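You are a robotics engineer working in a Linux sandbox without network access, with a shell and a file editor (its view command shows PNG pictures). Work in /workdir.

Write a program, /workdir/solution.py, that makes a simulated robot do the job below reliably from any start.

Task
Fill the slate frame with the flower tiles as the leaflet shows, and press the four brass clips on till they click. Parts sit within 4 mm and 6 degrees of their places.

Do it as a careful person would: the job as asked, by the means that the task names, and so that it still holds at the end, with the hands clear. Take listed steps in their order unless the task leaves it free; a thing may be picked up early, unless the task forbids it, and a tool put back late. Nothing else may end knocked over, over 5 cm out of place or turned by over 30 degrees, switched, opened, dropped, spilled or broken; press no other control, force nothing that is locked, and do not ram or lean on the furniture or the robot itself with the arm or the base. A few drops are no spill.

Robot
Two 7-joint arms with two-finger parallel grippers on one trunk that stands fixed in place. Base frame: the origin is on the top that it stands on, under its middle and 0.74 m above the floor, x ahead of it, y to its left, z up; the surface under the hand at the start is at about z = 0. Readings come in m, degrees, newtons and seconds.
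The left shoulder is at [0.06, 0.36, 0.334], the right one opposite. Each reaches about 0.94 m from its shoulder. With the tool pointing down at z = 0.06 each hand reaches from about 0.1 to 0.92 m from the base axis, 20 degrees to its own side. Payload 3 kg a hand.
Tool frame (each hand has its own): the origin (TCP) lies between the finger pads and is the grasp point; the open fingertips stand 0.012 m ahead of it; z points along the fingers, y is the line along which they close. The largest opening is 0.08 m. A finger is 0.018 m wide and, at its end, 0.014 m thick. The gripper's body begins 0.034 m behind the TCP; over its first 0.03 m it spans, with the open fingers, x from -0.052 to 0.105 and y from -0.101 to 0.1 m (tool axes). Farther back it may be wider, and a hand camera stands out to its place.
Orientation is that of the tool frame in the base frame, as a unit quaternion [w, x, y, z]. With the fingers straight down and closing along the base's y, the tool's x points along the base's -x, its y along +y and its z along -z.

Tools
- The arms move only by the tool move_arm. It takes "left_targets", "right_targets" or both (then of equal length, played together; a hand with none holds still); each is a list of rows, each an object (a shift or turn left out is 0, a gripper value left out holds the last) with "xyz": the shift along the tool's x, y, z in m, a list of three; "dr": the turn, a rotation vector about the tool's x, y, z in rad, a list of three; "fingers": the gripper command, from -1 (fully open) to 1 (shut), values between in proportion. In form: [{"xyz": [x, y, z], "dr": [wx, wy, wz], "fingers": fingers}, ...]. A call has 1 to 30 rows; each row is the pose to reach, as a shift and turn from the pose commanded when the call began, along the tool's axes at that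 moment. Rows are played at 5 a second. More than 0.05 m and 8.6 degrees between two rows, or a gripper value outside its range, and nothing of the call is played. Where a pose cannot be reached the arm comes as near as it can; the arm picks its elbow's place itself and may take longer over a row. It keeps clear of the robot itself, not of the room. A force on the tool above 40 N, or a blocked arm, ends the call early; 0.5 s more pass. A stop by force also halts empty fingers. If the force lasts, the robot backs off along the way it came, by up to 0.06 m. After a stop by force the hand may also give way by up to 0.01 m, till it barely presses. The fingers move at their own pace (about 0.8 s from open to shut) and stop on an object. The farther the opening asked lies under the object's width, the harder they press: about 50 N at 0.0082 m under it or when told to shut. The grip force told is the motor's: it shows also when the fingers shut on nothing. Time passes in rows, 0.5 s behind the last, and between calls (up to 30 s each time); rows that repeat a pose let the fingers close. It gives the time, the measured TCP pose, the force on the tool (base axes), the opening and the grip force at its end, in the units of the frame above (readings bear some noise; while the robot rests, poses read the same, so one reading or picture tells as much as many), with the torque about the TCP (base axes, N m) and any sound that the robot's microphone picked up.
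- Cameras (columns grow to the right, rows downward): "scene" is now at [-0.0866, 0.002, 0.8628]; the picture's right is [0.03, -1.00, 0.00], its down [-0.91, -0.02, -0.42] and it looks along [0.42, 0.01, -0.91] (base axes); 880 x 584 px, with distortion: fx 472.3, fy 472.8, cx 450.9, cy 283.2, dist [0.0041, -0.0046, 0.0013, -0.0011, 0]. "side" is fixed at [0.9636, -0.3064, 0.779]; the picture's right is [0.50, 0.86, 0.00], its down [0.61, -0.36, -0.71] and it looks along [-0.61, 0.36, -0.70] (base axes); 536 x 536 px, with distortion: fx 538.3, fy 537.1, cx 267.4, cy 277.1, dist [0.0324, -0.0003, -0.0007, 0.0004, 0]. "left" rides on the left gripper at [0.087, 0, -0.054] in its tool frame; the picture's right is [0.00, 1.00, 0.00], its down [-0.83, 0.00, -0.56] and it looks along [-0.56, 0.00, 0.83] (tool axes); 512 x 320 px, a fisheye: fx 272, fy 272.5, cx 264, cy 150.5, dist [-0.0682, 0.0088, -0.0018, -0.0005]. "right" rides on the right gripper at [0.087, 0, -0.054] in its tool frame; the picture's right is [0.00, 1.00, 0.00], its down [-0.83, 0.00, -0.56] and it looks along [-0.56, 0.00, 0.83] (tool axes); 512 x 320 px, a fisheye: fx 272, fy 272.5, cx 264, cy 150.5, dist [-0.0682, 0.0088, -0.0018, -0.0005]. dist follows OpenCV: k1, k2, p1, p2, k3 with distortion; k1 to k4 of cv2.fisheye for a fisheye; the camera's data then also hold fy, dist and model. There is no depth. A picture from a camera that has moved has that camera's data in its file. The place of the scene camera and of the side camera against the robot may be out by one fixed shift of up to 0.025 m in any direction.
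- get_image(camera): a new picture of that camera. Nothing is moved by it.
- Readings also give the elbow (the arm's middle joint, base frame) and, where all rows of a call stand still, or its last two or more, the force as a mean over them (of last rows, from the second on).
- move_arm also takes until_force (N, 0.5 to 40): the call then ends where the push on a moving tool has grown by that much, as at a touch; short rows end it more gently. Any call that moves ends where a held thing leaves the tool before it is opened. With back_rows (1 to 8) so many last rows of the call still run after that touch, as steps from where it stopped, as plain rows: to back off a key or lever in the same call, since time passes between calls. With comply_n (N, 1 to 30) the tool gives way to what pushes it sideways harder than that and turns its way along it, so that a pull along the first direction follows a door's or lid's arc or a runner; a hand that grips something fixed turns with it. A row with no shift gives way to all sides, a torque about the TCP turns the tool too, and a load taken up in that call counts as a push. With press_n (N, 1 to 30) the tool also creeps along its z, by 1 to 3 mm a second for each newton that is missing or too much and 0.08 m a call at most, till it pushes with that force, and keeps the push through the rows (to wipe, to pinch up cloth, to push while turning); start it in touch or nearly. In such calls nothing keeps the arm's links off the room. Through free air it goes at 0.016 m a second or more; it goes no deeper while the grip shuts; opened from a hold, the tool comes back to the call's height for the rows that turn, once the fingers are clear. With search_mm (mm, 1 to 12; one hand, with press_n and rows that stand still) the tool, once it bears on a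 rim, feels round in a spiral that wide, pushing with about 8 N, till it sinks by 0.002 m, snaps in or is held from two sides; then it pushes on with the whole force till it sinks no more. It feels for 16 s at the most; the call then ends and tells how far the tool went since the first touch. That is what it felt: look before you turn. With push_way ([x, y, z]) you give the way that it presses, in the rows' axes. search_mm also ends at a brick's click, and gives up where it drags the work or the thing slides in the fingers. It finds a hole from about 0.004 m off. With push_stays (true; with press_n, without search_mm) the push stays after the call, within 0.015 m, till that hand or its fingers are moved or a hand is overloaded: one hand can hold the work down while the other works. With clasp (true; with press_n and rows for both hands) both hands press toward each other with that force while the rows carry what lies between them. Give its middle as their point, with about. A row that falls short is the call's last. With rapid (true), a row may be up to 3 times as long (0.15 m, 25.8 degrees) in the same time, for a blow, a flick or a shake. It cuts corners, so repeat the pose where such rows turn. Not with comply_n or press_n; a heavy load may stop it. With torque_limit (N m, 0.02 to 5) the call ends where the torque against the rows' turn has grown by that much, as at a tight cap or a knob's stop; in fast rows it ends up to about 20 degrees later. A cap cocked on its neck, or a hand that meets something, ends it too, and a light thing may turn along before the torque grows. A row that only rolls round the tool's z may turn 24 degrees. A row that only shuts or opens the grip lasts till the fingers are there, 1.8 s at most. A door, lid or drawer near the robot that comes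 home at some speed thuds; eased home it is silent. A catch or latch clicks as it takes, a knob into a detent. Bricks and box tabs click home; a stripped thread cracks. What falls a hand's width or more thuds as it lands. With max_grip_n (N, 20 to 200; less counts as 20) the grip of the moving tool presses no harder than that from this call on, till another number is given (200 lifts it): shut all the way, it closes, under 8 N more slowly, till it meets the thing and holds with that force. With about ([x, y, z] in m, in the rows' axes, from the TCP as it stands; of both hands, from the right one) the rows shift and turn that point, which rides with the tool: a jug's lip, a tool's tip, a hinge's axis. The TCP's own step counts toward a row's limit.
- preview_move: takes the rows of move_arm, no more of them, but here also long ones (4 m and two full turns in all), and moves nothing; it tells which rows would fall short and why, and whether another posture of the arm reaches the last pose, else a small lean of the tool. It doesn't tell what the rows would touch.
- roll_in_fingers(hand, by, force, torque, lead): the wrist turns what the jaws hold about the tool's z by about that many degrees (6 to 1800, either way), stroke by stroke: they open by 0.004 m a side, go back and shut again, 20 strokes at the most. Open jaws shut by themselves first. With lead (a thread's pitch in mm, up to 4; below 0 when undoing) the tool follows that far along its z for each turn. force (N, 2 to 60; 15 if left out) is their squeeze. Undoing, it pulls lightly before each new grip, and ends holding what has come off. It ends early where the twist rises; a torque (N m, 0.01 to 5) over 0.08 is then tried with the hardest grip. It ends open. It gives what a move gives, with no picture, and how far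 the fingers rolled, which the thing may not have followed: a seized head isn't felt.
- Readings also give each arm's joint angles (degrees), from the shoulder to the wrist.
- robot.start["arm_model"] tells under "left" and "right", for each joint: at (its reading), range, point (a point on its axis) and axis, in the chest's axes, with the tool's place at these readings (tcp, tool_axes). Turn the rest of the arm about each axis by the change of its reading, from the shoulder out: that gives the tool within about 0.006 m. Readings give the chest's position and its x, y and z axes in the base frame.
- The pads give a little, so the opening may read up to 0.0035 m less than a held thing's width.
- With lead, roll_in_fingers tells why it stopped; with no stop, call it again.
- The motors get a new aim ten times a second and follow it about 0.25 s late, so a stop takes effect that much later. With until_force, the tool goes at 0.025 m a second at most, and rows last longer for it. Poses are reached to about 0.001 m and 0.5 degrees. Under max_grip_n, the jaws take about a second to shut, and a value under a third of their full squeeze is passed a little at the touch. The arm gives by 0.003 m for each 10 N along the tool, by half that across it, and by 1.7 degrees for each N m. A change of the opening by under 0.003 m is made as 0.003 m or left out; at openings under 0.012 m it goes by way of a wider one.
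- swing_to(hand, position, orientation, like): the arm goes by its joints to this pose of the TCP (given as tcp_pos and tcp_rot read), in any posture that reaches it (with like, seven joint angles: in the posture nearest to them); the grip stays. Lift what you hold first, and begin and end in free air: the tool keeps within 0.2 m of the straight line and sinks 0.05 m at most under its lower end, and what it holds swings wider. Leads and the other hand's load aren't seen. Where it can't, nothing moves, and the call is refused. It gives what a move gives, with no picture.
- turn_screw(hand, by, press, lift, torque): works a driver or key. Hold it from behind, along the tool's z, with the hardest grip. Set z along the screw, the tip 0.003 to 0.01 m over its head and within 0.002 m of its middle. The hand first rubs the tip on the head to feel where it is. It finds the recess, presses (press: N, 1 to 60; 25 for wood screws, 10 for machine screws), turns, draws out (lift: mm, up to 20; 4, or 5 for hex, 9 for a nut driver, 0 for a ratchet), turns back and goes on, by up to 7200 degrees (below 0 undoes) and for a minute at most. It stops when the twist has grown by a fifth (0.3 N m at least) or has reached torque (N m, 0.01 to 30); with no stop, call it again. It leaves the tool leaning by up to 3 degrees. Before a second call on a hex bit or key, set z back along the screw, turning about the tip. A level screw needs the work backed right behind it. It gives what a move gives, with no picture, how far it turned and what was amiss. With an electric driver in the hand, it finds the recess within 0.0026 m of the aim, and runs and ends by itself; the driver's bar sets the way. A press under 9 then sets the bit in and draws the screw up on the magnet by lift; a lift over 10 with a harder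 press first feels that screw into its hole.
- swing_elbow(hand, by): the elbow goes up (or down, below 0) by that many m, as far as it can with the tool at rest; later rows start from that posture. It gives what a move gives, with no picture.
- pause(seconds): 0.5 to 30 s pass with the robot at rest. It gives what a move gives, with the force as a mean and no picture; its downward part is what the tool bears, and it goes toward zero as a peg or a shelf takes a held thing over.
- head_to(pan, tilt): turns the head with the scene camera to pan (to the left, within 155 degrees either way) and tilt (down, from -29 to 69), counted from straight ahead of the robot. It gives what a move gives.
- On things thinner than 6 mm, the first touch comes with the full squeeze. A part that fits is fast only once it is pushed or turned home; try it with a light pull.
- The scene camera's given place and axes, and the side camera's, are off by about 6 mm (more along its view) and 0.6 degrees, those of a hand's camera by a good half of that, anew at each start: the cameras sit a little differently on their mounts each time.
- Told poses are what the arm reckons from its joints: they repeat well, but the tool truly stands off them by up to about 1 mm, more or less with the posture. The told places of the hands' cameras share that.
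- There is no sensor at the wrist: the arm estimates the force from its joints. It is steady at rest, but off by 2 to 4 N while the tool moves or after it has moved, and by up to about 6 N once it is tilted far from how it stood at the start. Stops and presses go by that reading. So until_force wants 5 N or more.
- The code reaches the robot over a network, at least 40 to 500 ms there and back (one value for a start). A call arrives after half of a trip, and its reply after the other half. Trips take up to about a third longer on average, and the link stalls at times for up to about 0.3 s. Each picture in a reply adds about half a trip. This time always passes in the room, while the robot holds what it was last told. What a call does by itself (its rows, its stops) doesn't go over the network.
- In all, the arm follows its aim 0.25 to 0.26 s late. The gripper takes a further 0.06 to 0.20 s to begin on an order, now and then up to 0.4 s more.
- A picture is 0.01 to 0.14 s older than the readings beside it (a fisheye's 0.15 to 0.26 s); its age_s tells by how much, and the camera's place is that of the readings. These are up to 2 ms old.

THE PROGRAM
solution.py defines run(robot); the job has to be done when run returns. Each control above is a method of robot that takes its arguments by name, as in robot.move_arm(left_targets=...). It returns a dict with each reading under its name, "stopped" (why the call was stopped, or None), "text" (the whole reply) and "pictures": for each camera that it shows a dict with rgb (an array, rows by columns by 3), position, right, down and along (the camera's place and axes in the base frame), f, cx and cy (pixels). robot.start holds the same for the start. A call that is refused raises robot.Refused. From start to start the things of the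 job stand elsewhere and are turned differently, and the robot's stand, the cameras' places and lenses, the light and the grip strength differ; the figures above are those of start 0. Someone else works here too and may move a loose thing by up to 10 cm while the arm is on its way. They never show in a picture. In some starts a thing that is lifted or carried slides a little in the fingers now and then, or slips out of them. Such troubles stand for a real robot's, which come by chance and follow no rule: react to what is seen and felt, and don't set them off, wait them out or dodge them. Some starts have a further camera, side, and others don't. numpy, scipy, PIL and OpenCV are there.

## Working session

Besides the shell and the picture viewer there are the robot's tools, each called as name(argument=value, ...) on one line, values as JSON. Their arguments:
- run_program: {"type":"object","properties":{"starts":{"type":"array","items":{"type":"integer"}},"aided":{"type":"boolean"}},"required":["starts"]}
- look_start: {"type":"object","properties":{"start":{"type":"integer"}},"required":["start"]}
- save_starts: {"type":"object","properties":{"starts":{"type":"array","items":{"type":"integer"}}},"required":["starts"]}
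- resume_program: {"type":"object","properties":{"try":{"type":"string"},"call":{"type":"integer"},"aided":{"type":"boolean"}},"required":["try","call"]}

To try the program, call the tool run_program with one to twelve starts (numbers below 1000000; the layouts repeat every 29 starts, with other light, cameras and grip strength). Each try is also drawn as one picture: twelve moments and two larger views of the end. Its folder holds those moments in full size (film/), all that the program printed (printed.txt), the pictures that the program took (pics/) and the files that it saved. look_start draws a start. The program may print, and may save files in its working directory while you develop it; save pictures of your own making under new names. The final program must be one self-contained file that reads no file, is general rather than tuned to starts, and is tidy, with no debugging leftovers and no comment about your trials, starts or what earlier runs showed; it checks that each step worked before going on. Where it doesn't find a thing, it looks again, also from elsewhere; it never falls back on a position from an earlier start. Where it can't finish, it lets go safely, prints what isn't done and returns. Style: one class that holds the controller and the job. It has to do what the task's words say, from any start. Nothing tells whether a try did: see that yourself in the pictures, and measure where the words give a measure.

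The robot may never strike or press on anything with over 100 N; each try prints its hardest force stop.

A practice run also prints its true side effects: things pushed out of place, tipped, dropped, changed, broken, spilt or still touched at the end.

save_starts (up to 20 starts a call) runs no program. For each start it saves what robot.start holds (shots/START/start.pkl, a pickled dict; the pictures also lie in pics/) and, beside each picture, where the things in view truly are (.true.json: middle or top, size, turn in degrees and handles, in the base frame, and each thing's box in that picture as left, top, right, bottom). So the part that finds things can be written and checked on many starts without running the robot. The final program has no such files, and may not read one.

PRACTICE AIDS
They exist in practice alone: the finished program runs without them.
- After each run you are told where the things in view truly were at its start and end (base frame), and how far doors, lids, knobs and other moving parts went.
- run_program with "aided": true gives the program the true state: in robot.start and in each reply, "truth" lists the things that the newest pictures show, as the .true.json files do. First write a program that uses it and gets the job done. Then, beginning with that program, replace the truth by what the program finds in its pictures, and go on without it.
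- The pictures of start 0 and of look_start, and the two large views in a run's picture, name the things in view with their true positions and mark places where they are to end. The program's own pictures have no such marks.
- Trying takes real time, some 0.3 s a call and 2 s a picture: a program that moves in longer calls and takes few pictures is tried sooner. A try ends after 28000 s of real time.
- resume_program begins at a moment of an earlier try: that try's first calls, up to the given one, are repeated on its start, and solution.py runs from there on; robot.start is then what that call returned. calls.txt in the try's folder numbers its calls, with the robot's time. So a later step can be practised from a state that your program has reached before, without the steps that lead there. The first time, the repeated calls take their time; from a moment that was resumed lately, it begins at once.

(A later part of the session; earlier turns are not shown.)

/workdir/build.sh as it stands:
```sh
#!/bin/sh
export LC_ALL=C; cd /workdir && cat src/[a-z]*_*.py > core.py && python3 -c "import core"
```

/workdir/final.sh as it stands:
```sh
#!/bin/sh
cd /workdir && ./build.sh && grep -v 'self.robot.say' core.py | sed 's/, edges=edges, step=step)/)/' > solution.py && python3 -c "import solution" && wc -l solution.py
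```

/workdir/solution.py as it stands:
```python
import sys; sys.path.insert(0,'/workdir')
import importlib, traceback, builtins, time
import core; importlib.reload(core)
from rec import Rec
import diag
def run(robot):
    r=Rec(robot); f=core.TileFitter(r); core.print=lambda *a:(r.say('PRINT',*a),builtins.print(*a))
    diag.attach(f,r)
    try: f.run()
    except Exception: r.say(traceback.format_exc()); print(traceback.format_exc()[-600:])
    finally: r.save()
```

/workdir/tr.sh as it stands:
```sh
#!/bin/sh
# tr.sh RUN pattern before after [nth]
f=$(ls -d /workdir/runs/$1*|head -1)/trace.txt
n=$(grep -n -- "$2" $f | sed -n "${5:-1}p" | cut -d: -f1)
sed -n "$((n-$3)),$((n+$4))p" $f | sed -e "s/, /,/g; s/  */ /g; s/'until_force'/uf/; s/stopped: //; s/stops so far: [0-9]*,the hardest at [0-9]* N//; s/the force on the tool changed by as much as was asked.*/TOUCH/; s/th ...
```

```bash
cd /workdir && W=170 ./tr.sh 043_start120 "PRINT blue" 22 3; W=170 ./tr.sh 043_start120 "PRINT teal" 8 1; grep -n "^plan" runs/043_start120/trace.txt | tr '\n' ' '
```

```text
pic 310
# find_again 0.1s blue lastsup 1.00 ERR [-0.7 1. -0. ] dyaw 0.4 tilt 0/0
311 535.6 move_ l [0.3507,-0.2867,0.0364] F [-0.6,0.5,2.1] w 0.0439 0.0 {uf: 12} 
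312 537.1 move_ l [0.3506,-0.2866,0.0363] F [-0.7,0.3,2.2] w 0.0248 48.9 
pic 313
# take 0.5s blue sup 0.16 held [-0.09 -0.77 24.3 ] head -45.1 tilt 0.2 ERR [-0.4 1.7 -0. ] dyaw 0.5 tilt 0/0
314 539.6 move_ l [0.3503,-0.2861,0.0976] F [0.3,1.1,-1.2] w 0.0248 48.9 
315 542.7 swing l [0.2812,-0.1125,0.1215] F [-0.9,-1.1,0.9] w 0.0241 49.0 
316 543.7 swing l [0.2813,-0.1126,0.0958] F [-0.8,0.5,0.2] w 0.0241 48.9 
pic 317
# watch_load 0.0s blue sup 0.86 held [ 0.14 -0.9 24.84] head -45.7 tilt 0.2 ERR [1.6 0.7 1. ] dyaw 1.0 tilt 0/6
# follow_frame 0.0s sup 1.00 at [306.06 -82.68] -89.62 ERR [-0.9 -0.7 0.5] dyaw 0.4 tilt 0/0
318 546.0 move_ l [0.2814,-0.113,0.0664] F [-0.4,0.3,0.6] w 0.0241 48.9 {uf: 9} 
pic 319
# follow_frame 0.0s sup 1.00 at [306.25 -82.49] -89.59 ERR [-0.8 -0.5 0.5] dyaw 0.4 tilt 0/0
320 547.2 move_ l [0.2814,-0.113,0.066] F [-0.5,0.2,0.7] w 0.0241 49.0 {uf: 9} 
321 549.4 move_ l [0.2828,-0.114,0.059] F [0.8,0.2,3.0] w 0.0235 49.1 {uf: 9} stopped in row 8 (left hand): TOUCH
gap blue [ 1.1 -0.8 6. ]
322 551.0 move_ l [0.2826,-0.1136,0.0585] F [0.7,3.9,13.0] w 0.0235 49.5 {'press_n': 14} 
gap blue [ 0.9 -0.5 5.5]
323 567.9 move_ l [0.2857,-0.1134,0.0584] F [-0.5,4.2,9.5] w 0.0237 49.4 {'press_n': 10,'search_mm': 4} the left tool went since the first touch: [0.0031,0.0,-0.0002]
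gap blue [ 4.3 -0.3 5.4]
PRINT blue: it didn't go in
324 569.5 move_ l [0.2845,-0.1134,0.094] F [-0.6,-0.7,-2.1] w 0.0237 48.9 
# free_spot 0.1s 
326 570.8 swing l [0.2847,-0.1129,0.1183] F [-1.3,-1.0,-2.2] w 0.0237 49.6 
# clip 4 [ 441. -278. 12.] ERR [-1.5 0.1 0. ] dyaw 0.0 tilt 0/0
# plan 0.2s teal
plan teal ('right',105,0)
66 126.3 move_ r [0.3698,-0.1296,0.2998] F [0.5,-2.6,-1.5] w 0.0443 0.1 
67 131.0 swing r [0.36,0.2801,0.1012] F [-4.0,-0.8,-0.2] w 0.0443 0.1 
pic 68
# find_again 0.2s teal lastsup 0.97 ERR [3.2 6.6 0. ] dyaw 0.3 tilt 0/0
# take diag AttributeError("'NoneType' object has no attribute 'name'")
PRINT teal: it lies otherwise than was thought
# plan 0.1s teal
92:plan teal ('right', 105, 0) 100:plan teal ('right', 285, 0) 134:plan red ('left', 165, -12) 162:plan red ('right', 180, 0) 197:plan purple ('right', 135, 0) 229:plan orange ('right', 180, 0) 262:plan yellow ('right', 255, 0) 295:plan green ('left', 300, 44) 324:plan green ('right', 60, 0) 358:plan pink ('right', 45, -12) 384:plan pink ('left', 60, 0) 418:plan blue ('left', 315, 0) 482:plan blue ('right', 315, 0) 533:plan clip 1 ('right', 135, 0) 565:plan clip 2 ('right', 45, 0) 598:plan clip 3 ('left', 345, 0) 632:plan clip 4 ('left', 285, 0) 
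```

```bash
cd /workdir && ./final.sh && cp solution.py final_044.py && awk 'length>120' solution.py | wc -l && grep -n "say\|truth\|open(" solution.py; python3 -m pyflakes solution.py 2>/dev/null
```

```text
1671 solution.py
0
```

run_program(starts=[123,124,125,126,127,128,129,130,131,132,133,134])

```text
start 123: the program ran to its end; ended at 1082 s after 638 calls; force stops 0; side effects: none; picture: runs/044_start123/film.png
truly, at the start (base frame, m): slate frame middle [0.311, 0.117, 0.028], turned -91.0 degrees; green flower tile middle [0.201, -0.217, 0.028], turned 145.0 degrees; yellow flower tile middle [0.363, 0.311, 0.026], turned -126.0 degrees; blue flower tile middle [0.455, -0.036, 0.028], turned -117.0 degrees; pink flower tile middle [0.289, 0.439, 0.026], turned 26.0 degrees; red flower tile middle [0.159, -0.051, 0.019], turned -125.0 degrees; teal flower tile middle [0.435, 0.446, 0.028], turned -45.0 degrees; orange flower tile middle [0.224, 0.343, 0.026], turned 172.0 degrees; purple flower tile middle [0.383, -0.272, 0.028], turned 131.0 degrees; brass clip middle [0.496, 0.112, 0.02], turned -82.0 degrees; brass clip middle [0.431, 0.081, 0.02], turned -139.0 degrees; brass clip middle [0.504, 0.305, 0.02], turned -35.0 degrees; brass clip middle [0.502, 0.178, 0.02], turned -39.0 degrees; tile panel leaflet middle [0.657, 0.15, 0.133], turned -90.0 degrees; rubber stamp middle [0.848, -0.06, 0.179], turned -90.0 degrees; ink pad middle [0.888, 0.03, 0.147], turned 0.0 degrees
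truly, at the end (base frame, m): slate frame middle [0.311, 0.117, 0.028], turned -91.0 degrees; green flower tile middle [0.289, 0.198, 0.044], turned -91.0 degrees; yellow flower tile middle [0.287, 0.145, 0.042], turned -91.0 degrees; blue flower tile middle [0.286, 0.088, 0.044], turned -91.0 degrees; pink flower tile middle [0.285, 0.036, 0.042], turned -91.0 degrees; red flower tile middle [0.336, 0.197, 0.042], turned -91.0 degrees; teal flower tile middle [0.336, 0.144, 0.044], turned -91.0 degrees; orange flower tile middle [0.335, 0.088, 0.042], turned -89.0 degrees; purple flower tile middle [0.337, 0.035, 0.044], turned -91.0 degrees; brass clip middle [0.246, 0.062, 0.045], turned 9.0 degrees; brass clip middle [0.374, 0.06, 0.045], turned 43.0 degrees; brass clip middle [0.248, 0.174, 0.045], turned -18.0 degrees; brass clip middle [0.376, 0.172, 0.045], turned 138.0 degrees
yellow: it slipped out of the fingers
blue: it didn't go in
blue: it slipped out of the fingers
All tiles and clips are fitted.

start 124: the program ran to its end; ended at 1339 s after 697 calls; force stops 0; side effects: none; picture: runs/044_start124/film.png
truly, at the start (base frame, m): slate frame middle [0.263, -0.201, 0.027], turned 167.0 degrees; green flower tile middle [0.256, -0.528, 0.028], turned 141.0 degrees; yellow flower tile middle [0.369, 0.025, 0.026], turned -125.0 degrees; blue flower tile middle [0.363, -0.374, 0.028], turned 0.0 degrees; pink flower tile middle [0.219, 0.22, 0.026], turned 43.0 degrees; red flower tile middle [0.195, -0.364, 0.023], turned 62.0 degrees; teal flower tile middle [0.416, 0.186, 0.028], turned -157.0 degrees; orange flower tile middle [0.202, 0.073, 0.025], turned -72.0 degrees; purple flower tile middle [0.4, -0.551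, 0.028], turned 150.0 degrees; brass clip middle [0.521, -0.302, 0.02], turned -166.0 degrees; brass clip middle [0.489, -0.071, 0.02], turned 132.0 degrees; brass clip middle [0.464, -0.374, 0.02], turned -175.0 degrees; brass clip middle [0.472, -0.194, 0.02], turned -30.0 degrees; tile panel leaflet middle [0.658, -0.117, 0.133], turned -91.0 degrees; ink pad middle [0.888, -0.27, 0.147], turned 0.0 degrees; panel ware board middle [0.375, -0.17, 0.006], turned -90.0 degrees
truly, at the end (base frame, m): slate frame middle [0.28, -0.183, 0.027], turned 163.0 degrees; green flower tile middle [0.365, -0.184, 0.044], turned 163.0 degrees; yellow flower tile middle [0.312, -0.168, 0.042], turned 163.0 degrees; blue flower tile middle [0.26, -0.151, 0.043], turned 163.0 degrees; pink flower tile middle [0.21, -0.136, 0.04], turned 163.0 degrees; red flower tile middle [0.348, -0.229, 0.042], turned 163.0 degrees; teal flower tile middle [0.298, -0.214, 0.043], turned 163.0 degrees; orange flower tile middle [0.246, -0.197, 0.041], turned 163.0 degrees; purple flower tile middle [0.194, -0.184, 0.042], turned 162.0 degrees; brass clip middle [0.207, -0.228, 0.043], turned 87.0 degrees; brass clip middle [0.246, -0.106, 0.043], turned 26.0 degrees; brass clip middle [0.314, -0.261, 0.044], turned 77.0 degrees; brass clip middle [0.353, -0.139, 0.045], turned -18.0 degrees
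pink: it lies otherwise than was thought
pink: it isn't in its place
All tiles and clips are fitted.

start 125: the program ran to its end; ended at 724 s after 441 calls; force stops 0; side effects: none; picture: runs/044_start125/film.png
truly, at the start (base frame, m): slate frame middle [0.314, -0.077, 0.028], turned -90.0 degrees; green flower tile middle [0.182, -0.453, 0.022], turned -159.0 degrees; yellow flower tile middle [0.363, 0.117, 0.026], turned -125.0 degrees; blue flower tile middle [0.451, -0.281, 0.028], turned 74.0 degrees; pink flower tile middle [0.221, 0.315, 0.026], turned 149.0 degrees; red flower tile middle [0.2, -0.295, 0.026], turned -176.0 degrees; teal flower tile middle [0.361, 0.256, 0.028], turned -56.0 degrees; orange flower tile middle [0.216, 0.121, 0.026], turned -123.0 degrees; purple flower tile middle [0.385, -0.478, 0.028], turned 24.0 degrees; brass clip middle [0.464, 0.089, 0.02], turned 169.0 degrees; brass clip middle [0.45, 0.143, 0.02], turned 61.0 degrees; brass clip middle [0.491, 0.036, 0.02], turned 169.0 degrees; brass clip middle [0.493, -0.029, 0.02], turned -9.0 degrees; tile panel leaflet middle [0.651, -0.088, 0.133], turned -91.0 degrees; panel ware board middle [0.369, -0.078, 0.006], turned -90.0 degrees; rubber stamp middle [0.848, -0.26, 0.179], turned -90.0 degrees
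truly, at the end (base frame, m): slate frame middle [0.314, -0.077, 0.028], turned -90.0 degrees; green flower tile middle [0.29, 0.003, 0.044], turned -91.0 degrees; yellow flower tile middle [0.29, -0.05, 0.042], turned -90.0 degrees; blue flower tile middle [0.29, -0.105, 0.044], turned -90.0 degrees; pink flower tile middle [0.289, -0.158, 0.042], turned -91.0 degrees; red flower tile middle [0.338, 0.004, 0.042], turned -90.0 degrees; teal flower tile middle [0.337, -0.049, 0.044], turned -90.0 degrees; orange flower tile middle [0.337, -0.105, 0.042], turned -90.0 degrees; purple flower tile middle [0.34, -0.159, 0.044], turned -91.0 degrees; brass clip middle [0.25, -0.021, 0.045], turned 123.0 degrees; brass clip middle [0.249, -0.133, 0.045], turned 15.0 degrees; brass clip middle [0.377, -0.134, 0.045], turned 3.0 degrees; brass clip middle [0.378, -0.022, 0.045], turned 170.0 degrees
All tiles and clips are fitted.

start 126: the program ran to its end; ended at 874 s after 515 calls; force stops 0; side effects: none; picture: runs/044_start126/film.png
truly, at the start (base frame, m): slate frame middle [0.229, -0.145, 0.027], turned 174.0 degrees; green flower tile middle [0.23, -0.445, 0.028], turned -47.0 degrees; yellow flower tile middle [0.478, 0.063, 0.026], turned -76.0 degrees; blue flower tile middle [0.363, -0.324, 0.028], turned 0.0 degrees; pink flower tile middle [0.222, 0.273, 0.026], turned 43.0 degrees; red flower tile middle [0.186, -0.306, 0.021], turned 141.0 degrees; teal flower tile middle [0.41, 0.221, 0.028], turned 101.0 degrees; orange flower tile middle [0.216, 0.055, 0.026], turned -86.0 degrees; purple flower tile middle [0.434, -0.477, 0.028], turned 11.0 degrees; brass clip middle [0.526, -0.031, 0.02], turned 91.0 degrees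; brass clip middle [0.515, -0.256, 0.02], turned -97.0 degrees; brass clip middle [0.437, -0.072, 0.02], turned -44.0 degrees; brass clip middle [0.522, -0.162, 0.02], turned -155.0 degrees; tile panel leaflet middle [0.652, -0.12, 0.133], turned -90.0 degrees; rubber stamp middle [0.848, -0.31, 0.179], turned -90.0 degrees; panel ware board middle [0.375, -0.12, 0.006], turned -90.0 degrees
truly, at the end (base frame, m): slate frame middle [0.262, -0.097, 0.027], turned 167.0 degrees; green flower tile middle [0.346, -0.092, 0.044], turned 167.0 degrees; yellow flower tile middle [0.292, -0.079, 0.042], turned 167.0 degrees; blue flower tile middle [0.239, -0.068, 0.042], turned 167.0 degrees; pink flower tile middle [0.189, -0.056, 0.04], turned 167.0 degrees; red flower tile middle [0.334, -0.138, 0.042], turned 167.0 degrees; teal flower tile middle [0.282, -0.127, 0.043], turned 168.0 degrees; orange flower tile middle [0.228, -0.115, 0.041], turned 167.0 degrees; purple flower tile middle [0.177, -0.105, 0.041], turned 167.0 degrees; brass clip middle [0.222, -0.022, 0.043], turned 78.0 degrees; brass clip middle [0.193, -0.147, 0.042], turned -112.0 degrees; brass clip middle [0.331, -0.048, 0.044], turned -42.0 degrees; brass clip middle [0.302, -0.172, 0.044], turned -169.0 degrees
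All tiles and clips are fitted.

start 127: the program ran to its end; ended at 780 s after 471 calls; force stops 0; side effects: none; picture: runs/044_start127/film.png
truly, at the start (base frame, m): slate frame middle [0.32, -0.07, 0.028], turned -90.0 degrees; green flower tile middle [0.227, -0.394, 0.028], turned -79.0 degrees; yellow flower tile middle [0.369, 0.125, 0.026], turned -125.0 degrees; blue flower tile middle [0.434, -0.269, 0.028], turned -179.0 degrees; pink flower tile middle [0.2, 0.24, 0.024], turned -127.0 degrees; red flower tile middle [0.261, -0.278, 0.026], turned -110.0 degrees; teal flower tile middle [0.378, 0.322, 0.028], turned -73.0 degrees; orange flower tile middle [0.192, 0.127, 0.022], turned 107.0 degrees; purple flower tile middle [0.41, -0.443, 0.028], turned 43.0 degrees; brass clip middle [0.45, 0.13, 0.02], turned 138.0 degrees; brass clip middle [0.512, -0.129, 0.02], turned -5.0 degrees; brass clip middle [0.52, 0.064, 0.02], turned 177.0 degrees; brass clip middle [0.454, 0.077, 0.02], turned -110.0 degrees; tile panel leaflet middle [0.652, -0.07, 0.133], turned -90.0 degrees; panel ware board middle [0.375, -0.07, 0.006], turned -90.0 degrees; rubber stamp middle [0.848, -0.26, 0.179], turned -90.0 degrees
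truly, at the end (base frame, m): slate frame middle [0.32, -0.07, 0.028], turned -90.0 degrees; green flower tile middle [0.296, 0.011, 0.044], turned -90.0 degrees; yellow flower tile middle [0.297, -0.043, 0.042], turned -90.0 degrees; blue flower tile middle [0.295, -0.098, 0.044], turned -90.0 degrees; pink flower tile middle [0.295, -0.149, 0.042], turned -90.0 degrees; red flower tile middle [0.344, 0.01, 0.042], turned -90.0 degrees; teal flower tile middle [0.344, -0.044, 0.044], turned -90.0 degrees; orange flower tile middle [0.343, -0.099, 0.042], turned -89.0 degrees; purple flower tile middle [0.347, -0.151, 0.044], turned -90.0 degrees; brass clip middle [0.256, -0.014, 0.045], turned -87.0 degrees; brass clip middle [0.384, -0.126, 0.045], turned 174.0 degrees; brass clip middle [0.256, -0.126, 0.045], turned 176.0 degrees; brass clip middle [0.384, -0.014, 0.045], turned -168.0 degrees
All tiles and clips are fitted.

start 128: the program ran to its end; ended at 832 s after 467 calls; force stops 0; side effects: none; picture: runs/044_start128/film.png
truly, at the start (base frame, m): slate frame middle [0.32, -0.12, 0.028], turned -90.0 degrees; green flower tile middle [0.242, -0.446, 0.028], turned 51.0 degrees; yellow flower tile middle [0.49, 0.07, 0.026], turned -153.0 degrees; blue flower tile middle [0.468, -0.305, 0.028], turned -22.0 degrees; pink flower tile middle [0.258, 0.232, 0.026], turned -135.0 degrees; red flower tile middle [0.168, -0.148, 0.014], turned 163.0 degrees; teal flower tile middle [0.456, 0.222, 0.028], turned 47.0 degrees; orange flower tile middle [0.177, 0.028, 0.021], turned -52.0 degrees; purple flower tile middle [0.39, -0.467, 0.028], turned 52.0 degrees; brass clip middle [0.409, 0.074, 0.02], turned 2.0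 degrees; brass clip middle [0.37, -0.338, 0.02], turned -164.0 degrees; brass clip middle [0.325, 0.092, 0.02], turned -78.0 degrees; brass clip middle [0.495, -0.205, 0.02], turned 132.0 degrees; tile panel leaflet middle [0.656, -0.083, 0.133], turned -89.0 degrees; rubber stamp middle [0.848, -0.31, 0.179], turned -90.0 degrees; panel ware board middle [0.375, -0.12, 0.006], turned -90.0 degrees
truly, at the end (base frame, m): slate frame middle [0.32, -0.12, 0.028], turned -90.0 degrees; green flower tile middle [0.296, -0.042, 0.044], turned -90.0 degrees; yellow flower tile middle [0.296, -0.095, 0.042], turned -90.0 degrees; blue flower tile middle [0.296, -0.15, 0.044], turned -90.0 degrees; pink flower tile middle [0.296, -0.201, 0.042], turned -90.0 degrees; red flower tile middle [0.343, -0.041, 0.042], turned -90.0 degrees; teal flower tile middle [0.344, -0.094, 0.044], turned -89.0 degrees; orange flower tile middle [0.344, -0.15, 0.042], turned -90.0 degrees; purple flower tile middle [0.348, -0.202, 0.044], turned -90.0 degrees; brass clip middle [0.384, -0.064, 0.045], turned -88.0 degrees; brass clip middle [0.256, -0.176, 0.045], turned -29.0 degrees; brass clip middle [0.256, -0.064, 0.045], turned 43.0 degrees; brass clip middle [0.384, -0.176, 0.045], turned -64.0 degrees
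All tiles and clips are fitted.

start 129: the program ran to its end; ended at 1346 s after 704 calls; force stops 0; side effects: none; picture: runs/044_start129/film.png
truly, at the start (base frame, m): slate frame middle [0.222, 0.02, 0.027], turned -178.0 degrees; green flower tile middle [0.226, -0.276, 0.028], turned -175.0 degrees; yellow flower tile middle [0.35, 0.176, 0.026], turned 38.0 degrees; blue flower tile middle [0.342, -0.144, 0.028], turned 129.0 degrees; pink flower tile middle [0.217, 0.418, 0.026], turned -38.0 degrees; red flower tile middle [0.154, -0.155, 0.014], turned -22.0 degrees; teal flower tile middle [0.386, 0.399, 0.028], turned -124.0 degrees; orange flower tile middle [0.232, 0.159, 0.026], turned 107.0 degrees; purple flower tile middle [0.357, -0.309, 0.028], turned -94.0 degrees; brass clip middle [0.487, 0.205, 0.02], turned 143.0 degrees; brass clip middle [0.458, -0.018, 0.02], turned -154.0 degrees; brass clip middle [0.443, -0.186, 0.02], turned 130.0 degrees; brass clip middle [0.478, -0.097, 0.02], turned -95.0 degrees; tile panel leaflet middle [0.645, 0.002, 0.133], turned -91.0 degrees; rubber stamp middle [0.848, -0.16, 0.179], turned -90.0 degrees; panel ware board middle [0.348, 0.011, 0.006], turned -88.0 degrees
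truly, at the end (base frame, m): slate frame middle [0.261, -0.021, 0.027], turned -172.0 degrees; green flower tile middle [0.337, 0.014, 0.044], turned -172.0 degrees; yellow flower tile middle [0.283, 0.007, 0.042], turned -171.0 degrees; blue flower tile middle [0.229, -0.002, 0.042], turned -172.0 degrees; pink flower tile middle [0.178, -0.009, 0.04], turned -171.0 degrees; red flower tile middle [0.344, -0.032, 0.042], turned -172.0 degrees; teal flower tile middle [0.291, -0.04, 0.043], turned -172.0 degrees; orange flower tile middle [0.236, -0.05, 0.041], turned -172.0 degrees; purple flower tile middle [0.185, -0.06, 0.042], turned -172.0 degrees; brass clip middle [0.196, 0.034, 0.043], turned 139.0 degrees; brass clip middle [0.325, -0.077, 0.044], turned -10.0 degrees; brass clip middle [0.214, -0.093, 0.043], turned -71.0 degrees; brass clip middle [0.307, 0.05, 0.044], turned -175.0 degrees
red: it lies otherwise than was thought
red: the fingers didn't get to it
red: it lies otherwise than was thought
green: it slipped out of the fingers
All tiles and clips are fitted.

start 130: the program ran to its end; ended at 879 s after 533 calls; force stops 0; side effects: none; picture: runs/044_start130/film.png
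truly, at the start (base frame, m): slate frame middle [0.242, -0.167, 0.027], turned 167.0 degrees; green flower tile middle [0.214, -0.511, 0.028], turned 149.0 degrees; yellow flower tile middle [0.45, -0.018, 0.026], turned -176.0 degrees; blue flower tile middle [0.385, -0.356, 0.028], turned -62.0 degrees; pink flower tile middle [0.197, 0.249, 0.026], turned 84.0 degrees; red flower tile middle [0.252, -0.35, 0.026], turned -110.0 degrees; teal flower tile middle [0.479, 0.095, 0.028], turned -44.0 degrees; orange flower tile middle [0.228, 0.011, 0.026], turned 68.0 degrees; purple flower tile middle [0.401, -0.466, 0.028], turned 162.0 degrees; brass clip middle [0.442, -0.089, 0.02], turned -3.0 degrees; brass clip middle [0.485, -0.204, 0.02], turned 175.0 degrees; brass clip middle [0.494, -0.298, 0.02], turned -37.0 degrees; brass clip middle [0.479, -0.142, 0.02], turned 104.0 degrees; tile panel leaflet middle [0.657, -0.173, 0.133], turned -90.0 degrees; rubber stamp middle [0.848, -0.36, 0.179], turned -90.0 degrees; ink pad middle [0.888, -0.27, 0.147], turned 0.0 degrees
truly, at the end (base frame, m): slate frame middle [0.274, -0.137, 0.027], turned 160.0 degrees; green flower tile middle [0.358, -0.143, 0.044], turned 160.0 degrees; yellow flower tile middle [0.308, -0.124, 0.042], turned 160.0 degrees; blue flower tile middle [0.255, -0.105, 0.043], turned 160.0 degrees; pink flower tile middle [0.207, -0.087, 0.04], turned 160.0 degrees; red flower tile middle [0.34, -0.187, 0.042], turned 160.0 degrees; teal flower tile middle [0.291, -0.169, 0.043], turned 159.0 degrees; orange flower tile middle [0.239, -0.15, 0.041], turned 160.0 degrees; purple flower tile middle [0.188, -0.134, 0.042], turned 160.0 degrees; brass clip middle [0.348, -0.096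, 0.045], turned 112.0 degrees; brass clip middle [0.304, -0.216, 0.044], turned 94.0 degrees; brass clip middle [0.199, -0.177, 0.043], turned -42.0 degrees; brass clip middle [0.243, -0.057, 0.043], turned -67.0 degrees
All tiles and clips are fitted.

start 131: the program ran to its end; ended at 1309 s after 618 calls; force stops 0; side effects: none; picture: runs/044_start131/film.png
truly, at the start (base frame, m): slate frame middle [0.32, -0.12, 0.028], turned -90.0 degrees; green flower tile middle [0.255, -0.516, 0.028], turned 34.0 degrees; yellow flower tile middle [0.483, -0.007, 0.026], turned 146.0 degrees; blue flower tile middle [0.467, -0.329, 0.028], turned 127.0 degrees; pink flower tile middle [0.198, 0.207, 0.023], turned 16.0 degrees; red flower tile middle [0.318, -0.352, 0.026], turned 167.0 degrees; teal flower tile middle [0.409, 0.235, 0.028], turned 105.0 degrees; orange flower tile middle [0.264, 0.079, 0.026], turned -50.0 degrees; purple flower tile middle [0.449, -0.442, 0.028], turned 17.0 degrees; brass clip middle [0.473, 0.101, 0.02], turned -144.0 degrees; brass clip middle [0.455, -0.135, 0.02], turned 173.0 degrees; brass clip middle [0.508, -0.172, 0.02], turned 139.0 degrees; brass clip middle [0.523, -0.223, 0.02], turned 180.0 degrees; tile panel leaflet middle [0.652, -0.12, 0.133], turned -90.0 degrees; panel ware board middle [0.375, -0.12, 0.006], turned -90.0 degrees; rubber stamp middle [0.848, -0.31, 0.179], turned -90.0 degrees
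truly, at the end (base frame, m): slate frame middle [0.32, -0.12, 0.028], turned -90.0 degrees; green flower tile middle [0.296, -0.041, 0.044], turned -90.0 degrees; yellow flower tile middle [0.295, -0.094, 0.042], turned -90.0 degrees; blue flower tile middle [0.295, -0.149, 0.044], turned -90.0 degrees; pink flower tile middle [0.296, -0.201, 0.042], turned -90.0 degrees; red flower tile middle [0.344, -0.039, 0.042], turned -90.0 degrees; teal flower tile middle [0.344, -0.092, 0.044], turned -90.0 degrees; orange flower tile middle [0.344, -0.147, 0.042], turned -90.0 degrees; purple flower tile middle [0.347, -0.202, 0.044], turned -90.0 degrees; brass clip middle [0.256, -0.064, 0.045], turned -83.0 degrees; brass clip middle [0.384, -0.176, 0.045], turned 111.0 degrees; brass clip middle [0.384, -0.064, 0.045], turned 165.0 degrees; brass clip middle [0.256, -0.176, 0.045], turned 168.0 degrees
green: it slipped out of the fingers
pink: it clings to a finger
pink: it isn't in its place
pink: it didn't go in
All tiles and clips are fitted.

start 132: the program ran to its end; ended at 919 s after 539 calls; force stops 0; side effects: none; picture: runs/044_start132/film.png
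truly, at the start (base frame, m): slate frame middle [0.32, -0.07, 0.028], turned -90.0 degrees; green flower tile middle [0.218, -0.378, 0.028], turned -49.0 degrees; yellow flower tile middle [0.491, 0.15, 0.026], turned 96.0 degrees; blue flower tile middle [0.363, -0.274, 0.028], turned 0.0 degrees; pink flower tile middle [0.204, 0.287, 0.025], turned -145.0 degrees; red flower tile middle [0.172, -0.225, 0.014], turned 40.0 degrees; teal flower tile middle [0.366, 0.292, 0.028], turned -102.0 degrees; orange flower tile middle [0.178, 0.079, 0.02], turned -129.0 degrees; purple flower tile middle [0.369, -0.475, 0.028], turned -75.0 degrees; brass clip middle [0.347, 0.147, 0.02], turned 137.0 degrees; brass clip middle [0.456, 0.08, 0.02], turned 97.0 degrees; brass clip middle [0.507, -0.235, 0.02], turned -176.0 degrees; brass clip middle [0.432, -0.104, 0.02], turned 25.0 degrees; rubber stamp middle [0.848, -0.26, 0.179], turned -90.0 degrees; tile panel leaflet middle [0.652, -0.07, 0.133], turned -90.0 degrees; ink pad middle [0.888, -0.17, 0.147], turned 0.0 degrees
truly, at the end (base frame, m): slate frame middle [0.32, -0.07, 0.028], turned -90.0 degrees; green flower tile middle [0.297, 0.01, 0.044], turned -90.0 degrees; yellow flower tile middle [0.296, -0.044, 0.042], turned -90.0 degrees; blue flower tile middle [0.296, -0.099, 0.044], turned -90.0 degrees; pink flower tile middle [0.296, -0.15, 0.042], turned -90.0 degrees; red flower tile middle [0.344, 0.01, 0.042], turned -90.0 degrees; teal flower tile middle [0.344, -0.043, 0.044], turned -90.0 degrees; orange flower tile middle [0.345, -0.098, 0.042], turned -90.0 degrees; purple flower tile middle [0.347, -0.15, 0.044], turned -90.0 degrees; brass clip middle [0.256, -0.014, 0.045], turned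 15.0 degrees; brass clip middle [0.384, -0.014, 0.045], turned 98.0 degrees; brass clip middle [0.256, -0.126, 0.045], turned -173.0 degrees; brass clip middle [0.384, -0.126, 0.045], turned -155.0 degrees
green: it isn't where it was
pink: it slipped out of the fingers
All tiles and clips are fitted.

start 133: the program ran to its end; ended at 1025 s after 527 calls; force stops 0; side effects: none; picture: runs/044_start133/film.png
truly, at the start (base frame, m): slate frame middle [0.32, -0.07, 0.028], turned -90.0 degrees; green flower tile middle [0.235, -0.388, 0.028], turned 133.0 degrees; yellow flower tile middle [0.369, 0.125, 0.026], turned -125.0 degrees; blue flower tile middle [0.363, -0.274, 0.028], turned 0.0 degrees; pink flower tile middle [0.287, 0.26, 0.026], turned 153.0 degrees; red flower tile middle [0.198, -0.285, 0.023], turned 122.0 degrees; teal flower tile middle [0.411, 0.275, 0.028], turned 121.0 degrees; orange flower tile middle [0.167, 0.179, 0.014], turned -68.0 degrees; purple flower tile middle [0.343, -0.482, 0.028], turned 10.0 degrees; brass clip middle [0.467, -0.231, 0.02], turned 93.0 degrees; brass clip middle [0.479, 0.044, 0.02], turned 154.0 degrees; brass clip middle [0.497, 0.1, 0.02], turned 141.0 degrees; brass clip middle [0.521, -0.083, 0.02], turned -116.0 degrees; tile panel leaflet middle [0.652, -0.07, 0.133], turned -90.0 degrees; panel ware board middle [0.375, -0.07, 0.006], turned -90.0 degrees; rubber stamp middle [0.848, -0.26, 0.179], turned -90.0 degrees
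truly, at the end (base frame, m): slate frame middle [0.32, -0.07, 0.028], turned -90.0 degrees; green flower tile middle [0.296, 0.01, 0.044], turned -90.0 degrees; yellow flower tile middle [0.295, -0.044, 0.042], turned -90.0 degrees; blue flower tile middle [0.296, -0.1, 0.044], turned -90.0 degrees; pink flower tile middle [0.295, -0.151, 0.042], turned -90.0 degrees; red flower tile middle [0.343, 0.011, 0.042], turned -90.0 degrees; teal flower tile middle [0.343, -0.043, 0.044], turned -90.0 degrees; orange flower tile middle [0.344, -0.099, 0.042], turned -90.0 degrees; purple flower tile middle [0.347, -0.152, 0.044], turned -90.0 degrees; brass clip middle [0.384, -0.126, 0.045], turned -86.0 degrees; brass clip middle [0.384, -0.014, 0.045], turned -56.0 degrees; brass clip middle [0.256, -0.014, 0.045], turned -113.0 degrees; brass clip middle [0.256, -0.126, 0.045], turned -116.0 degrees
red: it isn't where it was
All tiles and clips are fitted.

start 134: the program ran to its end; ended at 1015 s after 582 calls; force stops 0; side effects: none; picture: runs/044_start134/film.png
truly, at the start (base frame, m): slate frame middle [0.32, -0.12, 0.028], turned -90.0 degrees; green flower tile middle [0.241, -0.447, 0.028], turned -108.0 degrees; yellow flower tile middle [0.435, 0.081, 0.026], turned -123.0 degrees; blue flower tile middle [0.498, -0.321, 0.028], turned 129.0 degrees; pink flower tile middle [0.247, 0.191, 0.026], turned -154.0 degrees; red flower tile middle [0.188, -0.325, 0.022], turned -68.0 degrees; teal flower tile middle [0.386, 0.229, 0.028], turned -155.0 degrees; orange flower tile middle [0.178, 0.074, 0.02], turned -122.0 degrees; purple flower tile middle [0.458, -0.434, 0.028], turned 121.0 degrees; brass clip middle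 [0.473, -0.24, 0.02], turned -103.0 degrees; brass clip middle [0.395, -0.34, 0.02], turned -54.0 degrees; brass clip middle [0.501, -0.124, 0.02], turned -23.0 degrees; brass clip middle [0.438, -0.174, 0.02], turned 35.0 degrees; tile panel leaflet middle [0.652, -0.12, 0.133], turned -90.0 degrees; rubber stamp middle [0.848, -0.31, 0.179], turned -90.0 degrees; panel ware board middle [0.375, -0.12, 0.006], turned -90.0 degrees
truly, at the end (base frame, m): slate frame middle [0.32, -0.12, 0.028], turned -90.0 degrees; green flower tile middle [0.295, -0.041, 0.044], turned -90.0 degrees; yellow flower tile middle [0.296, -0.094, 0.042], turned -90.0 degrees; blue flower tile middle [0.296, -0.149, 0.044], turned -90.0 degrees; pink flower tile middle [0.296, -0.201, 0.042], turned -90.0 degrees; red flower tile middle [0.343, -0.039, 0.042], turned -90.0 degrees; teal flower tile middle [0.344, -0.091, 0.044], turned -90.0 degrees; orange flower tile middle [0.344, -0.149, 0.042], turned -89.0 degrees; purple flower tile middle [0.347, -0.201, 0.044], turned -90.0 degrees; brass clip middle [0.256, -0.064, 0.045], turned 62.0 degrees; brass clip middle [0.256, -0.176, 0.045], turned -9.0 degrees; brass clip middle [0.384, -0.064, 0.045], turned 68.0 degrees; brass clip middle [0.384, -0.176, 0.045], turned 36.0 degrees
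orange: it clings to a finger
pink: it has tipped in the fingers
pink: it has tipped in the fingers
All tiles and clips are fitted.
```

```bash
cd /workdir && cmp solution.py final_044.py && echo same
cat > m044.txt <<'EOF'
123 311 117 -91 289 198 -91 287 145 -91 286 88 -91 285 36 -91 336 197 -91 336 144 -91 335 88 -89 337 35 -91 246 62 374 60 248 174 376 172
124 280 -183 163 365 -184 163 312 -168 163 260 -151 163 210 -136 163 348 -229 163 298 -214 163 246 -197 163 194 -184 162 207 -228 246 -106 314 -261 353 -139
125 314 -77 -90 290 3 -91 290 -50 -90 290 -105 -90 289 -158 -91 338 4 -90 337 -49 -90 337 -105 -90 340 -159 -91 250 -21 249 -133 377 -134 378 -22
126 262 -97 167 346 -92 167 292 -79 167 239 -68 167 189 -56 167 334 -138 167 282 -127 168 228 -115 167 177 -105 167 222 -22 193 -147 331 -48 302 -172
127 320 -70 -90 296 11 -90 297 -43 -90 295 -98 -90 295 -149 -90 344 10 -90 344 -44 -90 343 -99 -89 347 -151 -90 256 -14 384 -126 256 -126 384 -14
128 320 -120 -90 296 -42 -90 296 -95 -90 296 -150 -90 296 -201 -90 343 -41 -90 344 -94 -89 344 -150 -90 348 -202 -90 384 -64 256 -176 256 -64 384 -176
129 261 -21 -172 337 14 -172 283 7 -171 229 -2 -172 178 -9 -171 344 -32 -172 291 -40 -172 236 -50 -172 185 -60 -172 196 34 325 -77 214 -93 307 50
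130 274 -137 160 358 -143 160 308 -124 160 255 -105 160 207 -87 160 340 -187 160 291 -169 159 239 -150 160 188 -134 160 348 -96 304 -216 199 -177 243 -57
131 320 -120 -90 296 -41 -90 295 -94 -90 295 -149 -90 296 -201 -90 344 -39 -90 344 -92 -90 344 -147 -90 347 -202 -90 256 -64 384 -176 384 -64 256 -176
132 320 -70 -90 297 10 -90 296 -44 -90 296 -99 -90 296 -150 -90 344 10 -90 344 -43 -90 345 -98 -90 347 -150 -90 256 -14 384 -14 256 -126 384 -126
133 320 -70 -90 296 10 -90 295 -44 -90 296 -100 -90 295 -151 -90 343 11 -90 343 -43 -90 344 -99 -90 347 -152 -90 384 -126 384 -14 256 -14 256 -126
134 320 -120 -90 295 -41 -90 296 -94 -90 296 -149 -90 296 -201 -90 343 -39 -90 344 -91 -90 344 -149 -89 347 -201 -90 256 -64 256 -176 384 -64 384 -176
EOF
cat meas.py; python3 meas.py m044.txt; ls runs/044_start131 runs/044_start131/film; grep -ci "thud" runs/044_start*/calls.txt
```

```text
same
"""python3 meas.py FILE: each line = start, frame x y yaw, then green yellow blue pink red teal orange purple (x y yaw), then 4 clips (x y); mm"""
import sys
from core import *
N="green yellow blue pink red teal orange purple".split()
for line in open(sys.argv[1]):
    a=np.array(line.split(),float); F=level([*a[1:3]/1e3,0],a[3]); T=a[4:28].reshape(8,3); C=a[28:].reshape(4,2); E={}
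    for n,t in zip(N,T):
        mid=(CELLS[n].min(0)+CELLS[n].max(0))/2
        E[n]=np.hypot(*(apply(F,[*mid,0])[:2]*1e3-t[:2]))
    w=max(E,key=E.get)
    print(int(a[0]),'worst tile %s %.1f mm'%(w,E[w]),'turn %.0f'%np.abs((T[:,2]-a[3]+180)%360-180).max(),'clips %.1f mm'%cdist(apply(F,at_height(PINS,0))[:,:2]*1e3,C).min(1).max())
123 worst tile yellow 1.2 mm turn 2 clips 0.1 mm
124 worst tile red 2.1 mm turn 1 clips 1.1 mm
125 worst tile purple 1.4 mm turn 1 clips 1.4 mm
126 worst tile blue 1.5 mm turn 1 clips 0.8 mm
127 worst tile pink 1.6 mm turn 1 clips 0.0 mm
128 worst tile green 2.5 mm turn 1 clips 0.0 mm
129 worst tile blue 1.3 mm turn 1 clips 0.9 mm
130 worst tile red 1.7 mm turn 1 clips 1.1 mm
131 worst tile green 1.5 mm turn 0 clips 0.0 mm
132 worst tile orange 1.1 mm turn 0 clips 0.0 mm
133 worst tile blue 1.6 mm turn 0 clips 0.0 mm
134 worst tile green 1.8 mm turn 1 clips 0.0 mm
runs/044_start131:
calls.txt
film
film.png
pics
printed.txt
solution.py

runs/044_start131/film:
00_0s.png
01_34s.png
02_84s.png
03_131s.png
04_220s.png
05_309s.png
06_475s.png
07_657s.png
08_814s.png
09_957s.png
10_1179s.png
11_1309s.png
runs/044_start123/calls.txt:0
runs/044_start124/calls.txt:0
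runs/044_start125/calls.txt:0
runs/044_start126/calls.txt:0
runs/044_start127/calls.txt:0
runs/044_start128/calls.txt:0
runs/044_start129/calls.txt:0
runs/044_start130/calls.txt:0
runs/044_start131/calls.txt:0
runs/044_start132/calls.txt:0
runs/044_start133/calls.txt:0
runs/044_start134/calls.txt:0
```

View /workdir/runs/044_start131/film.png

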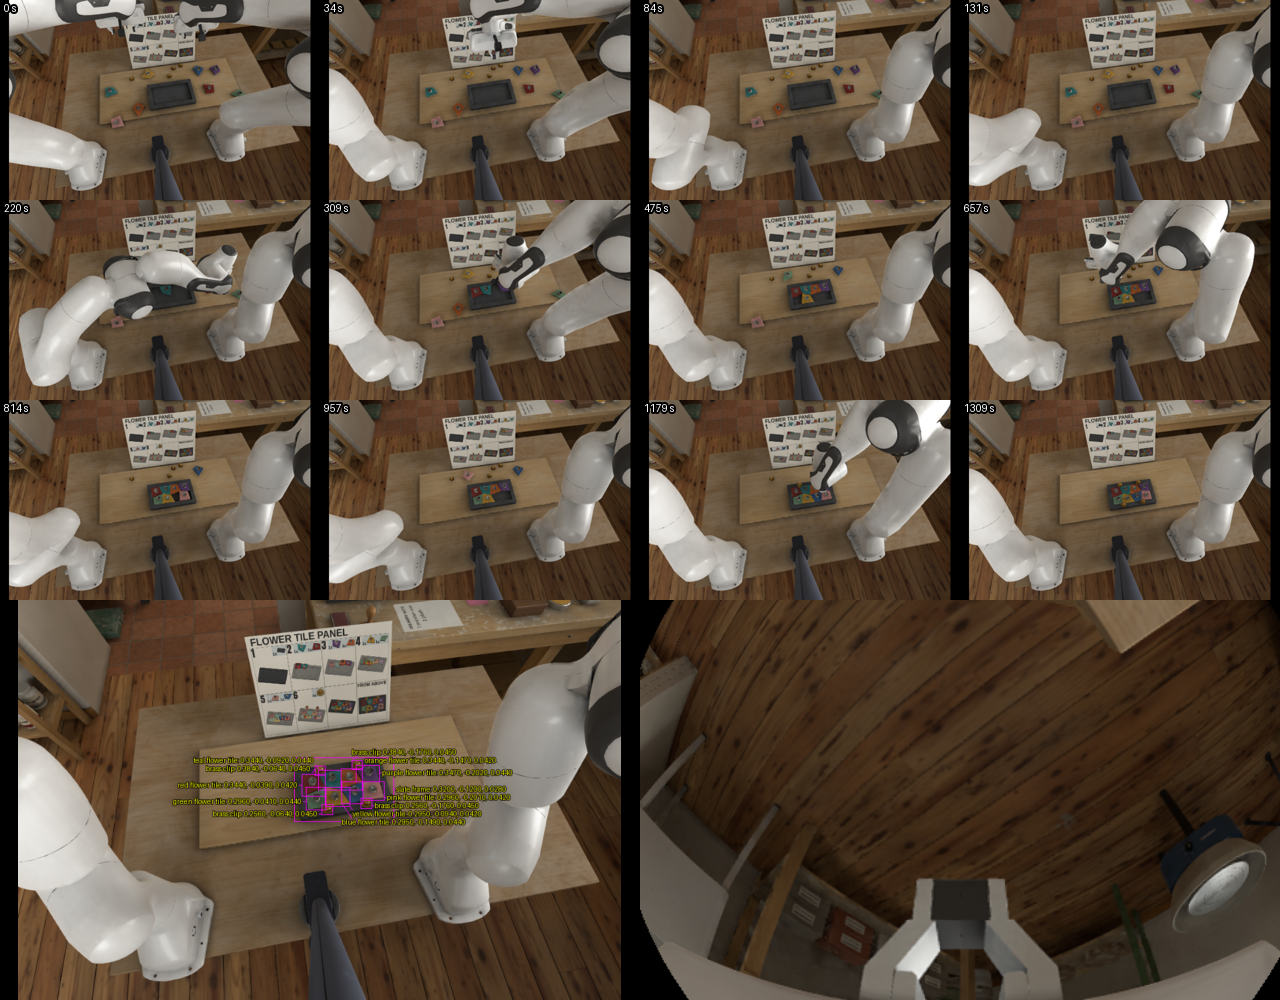

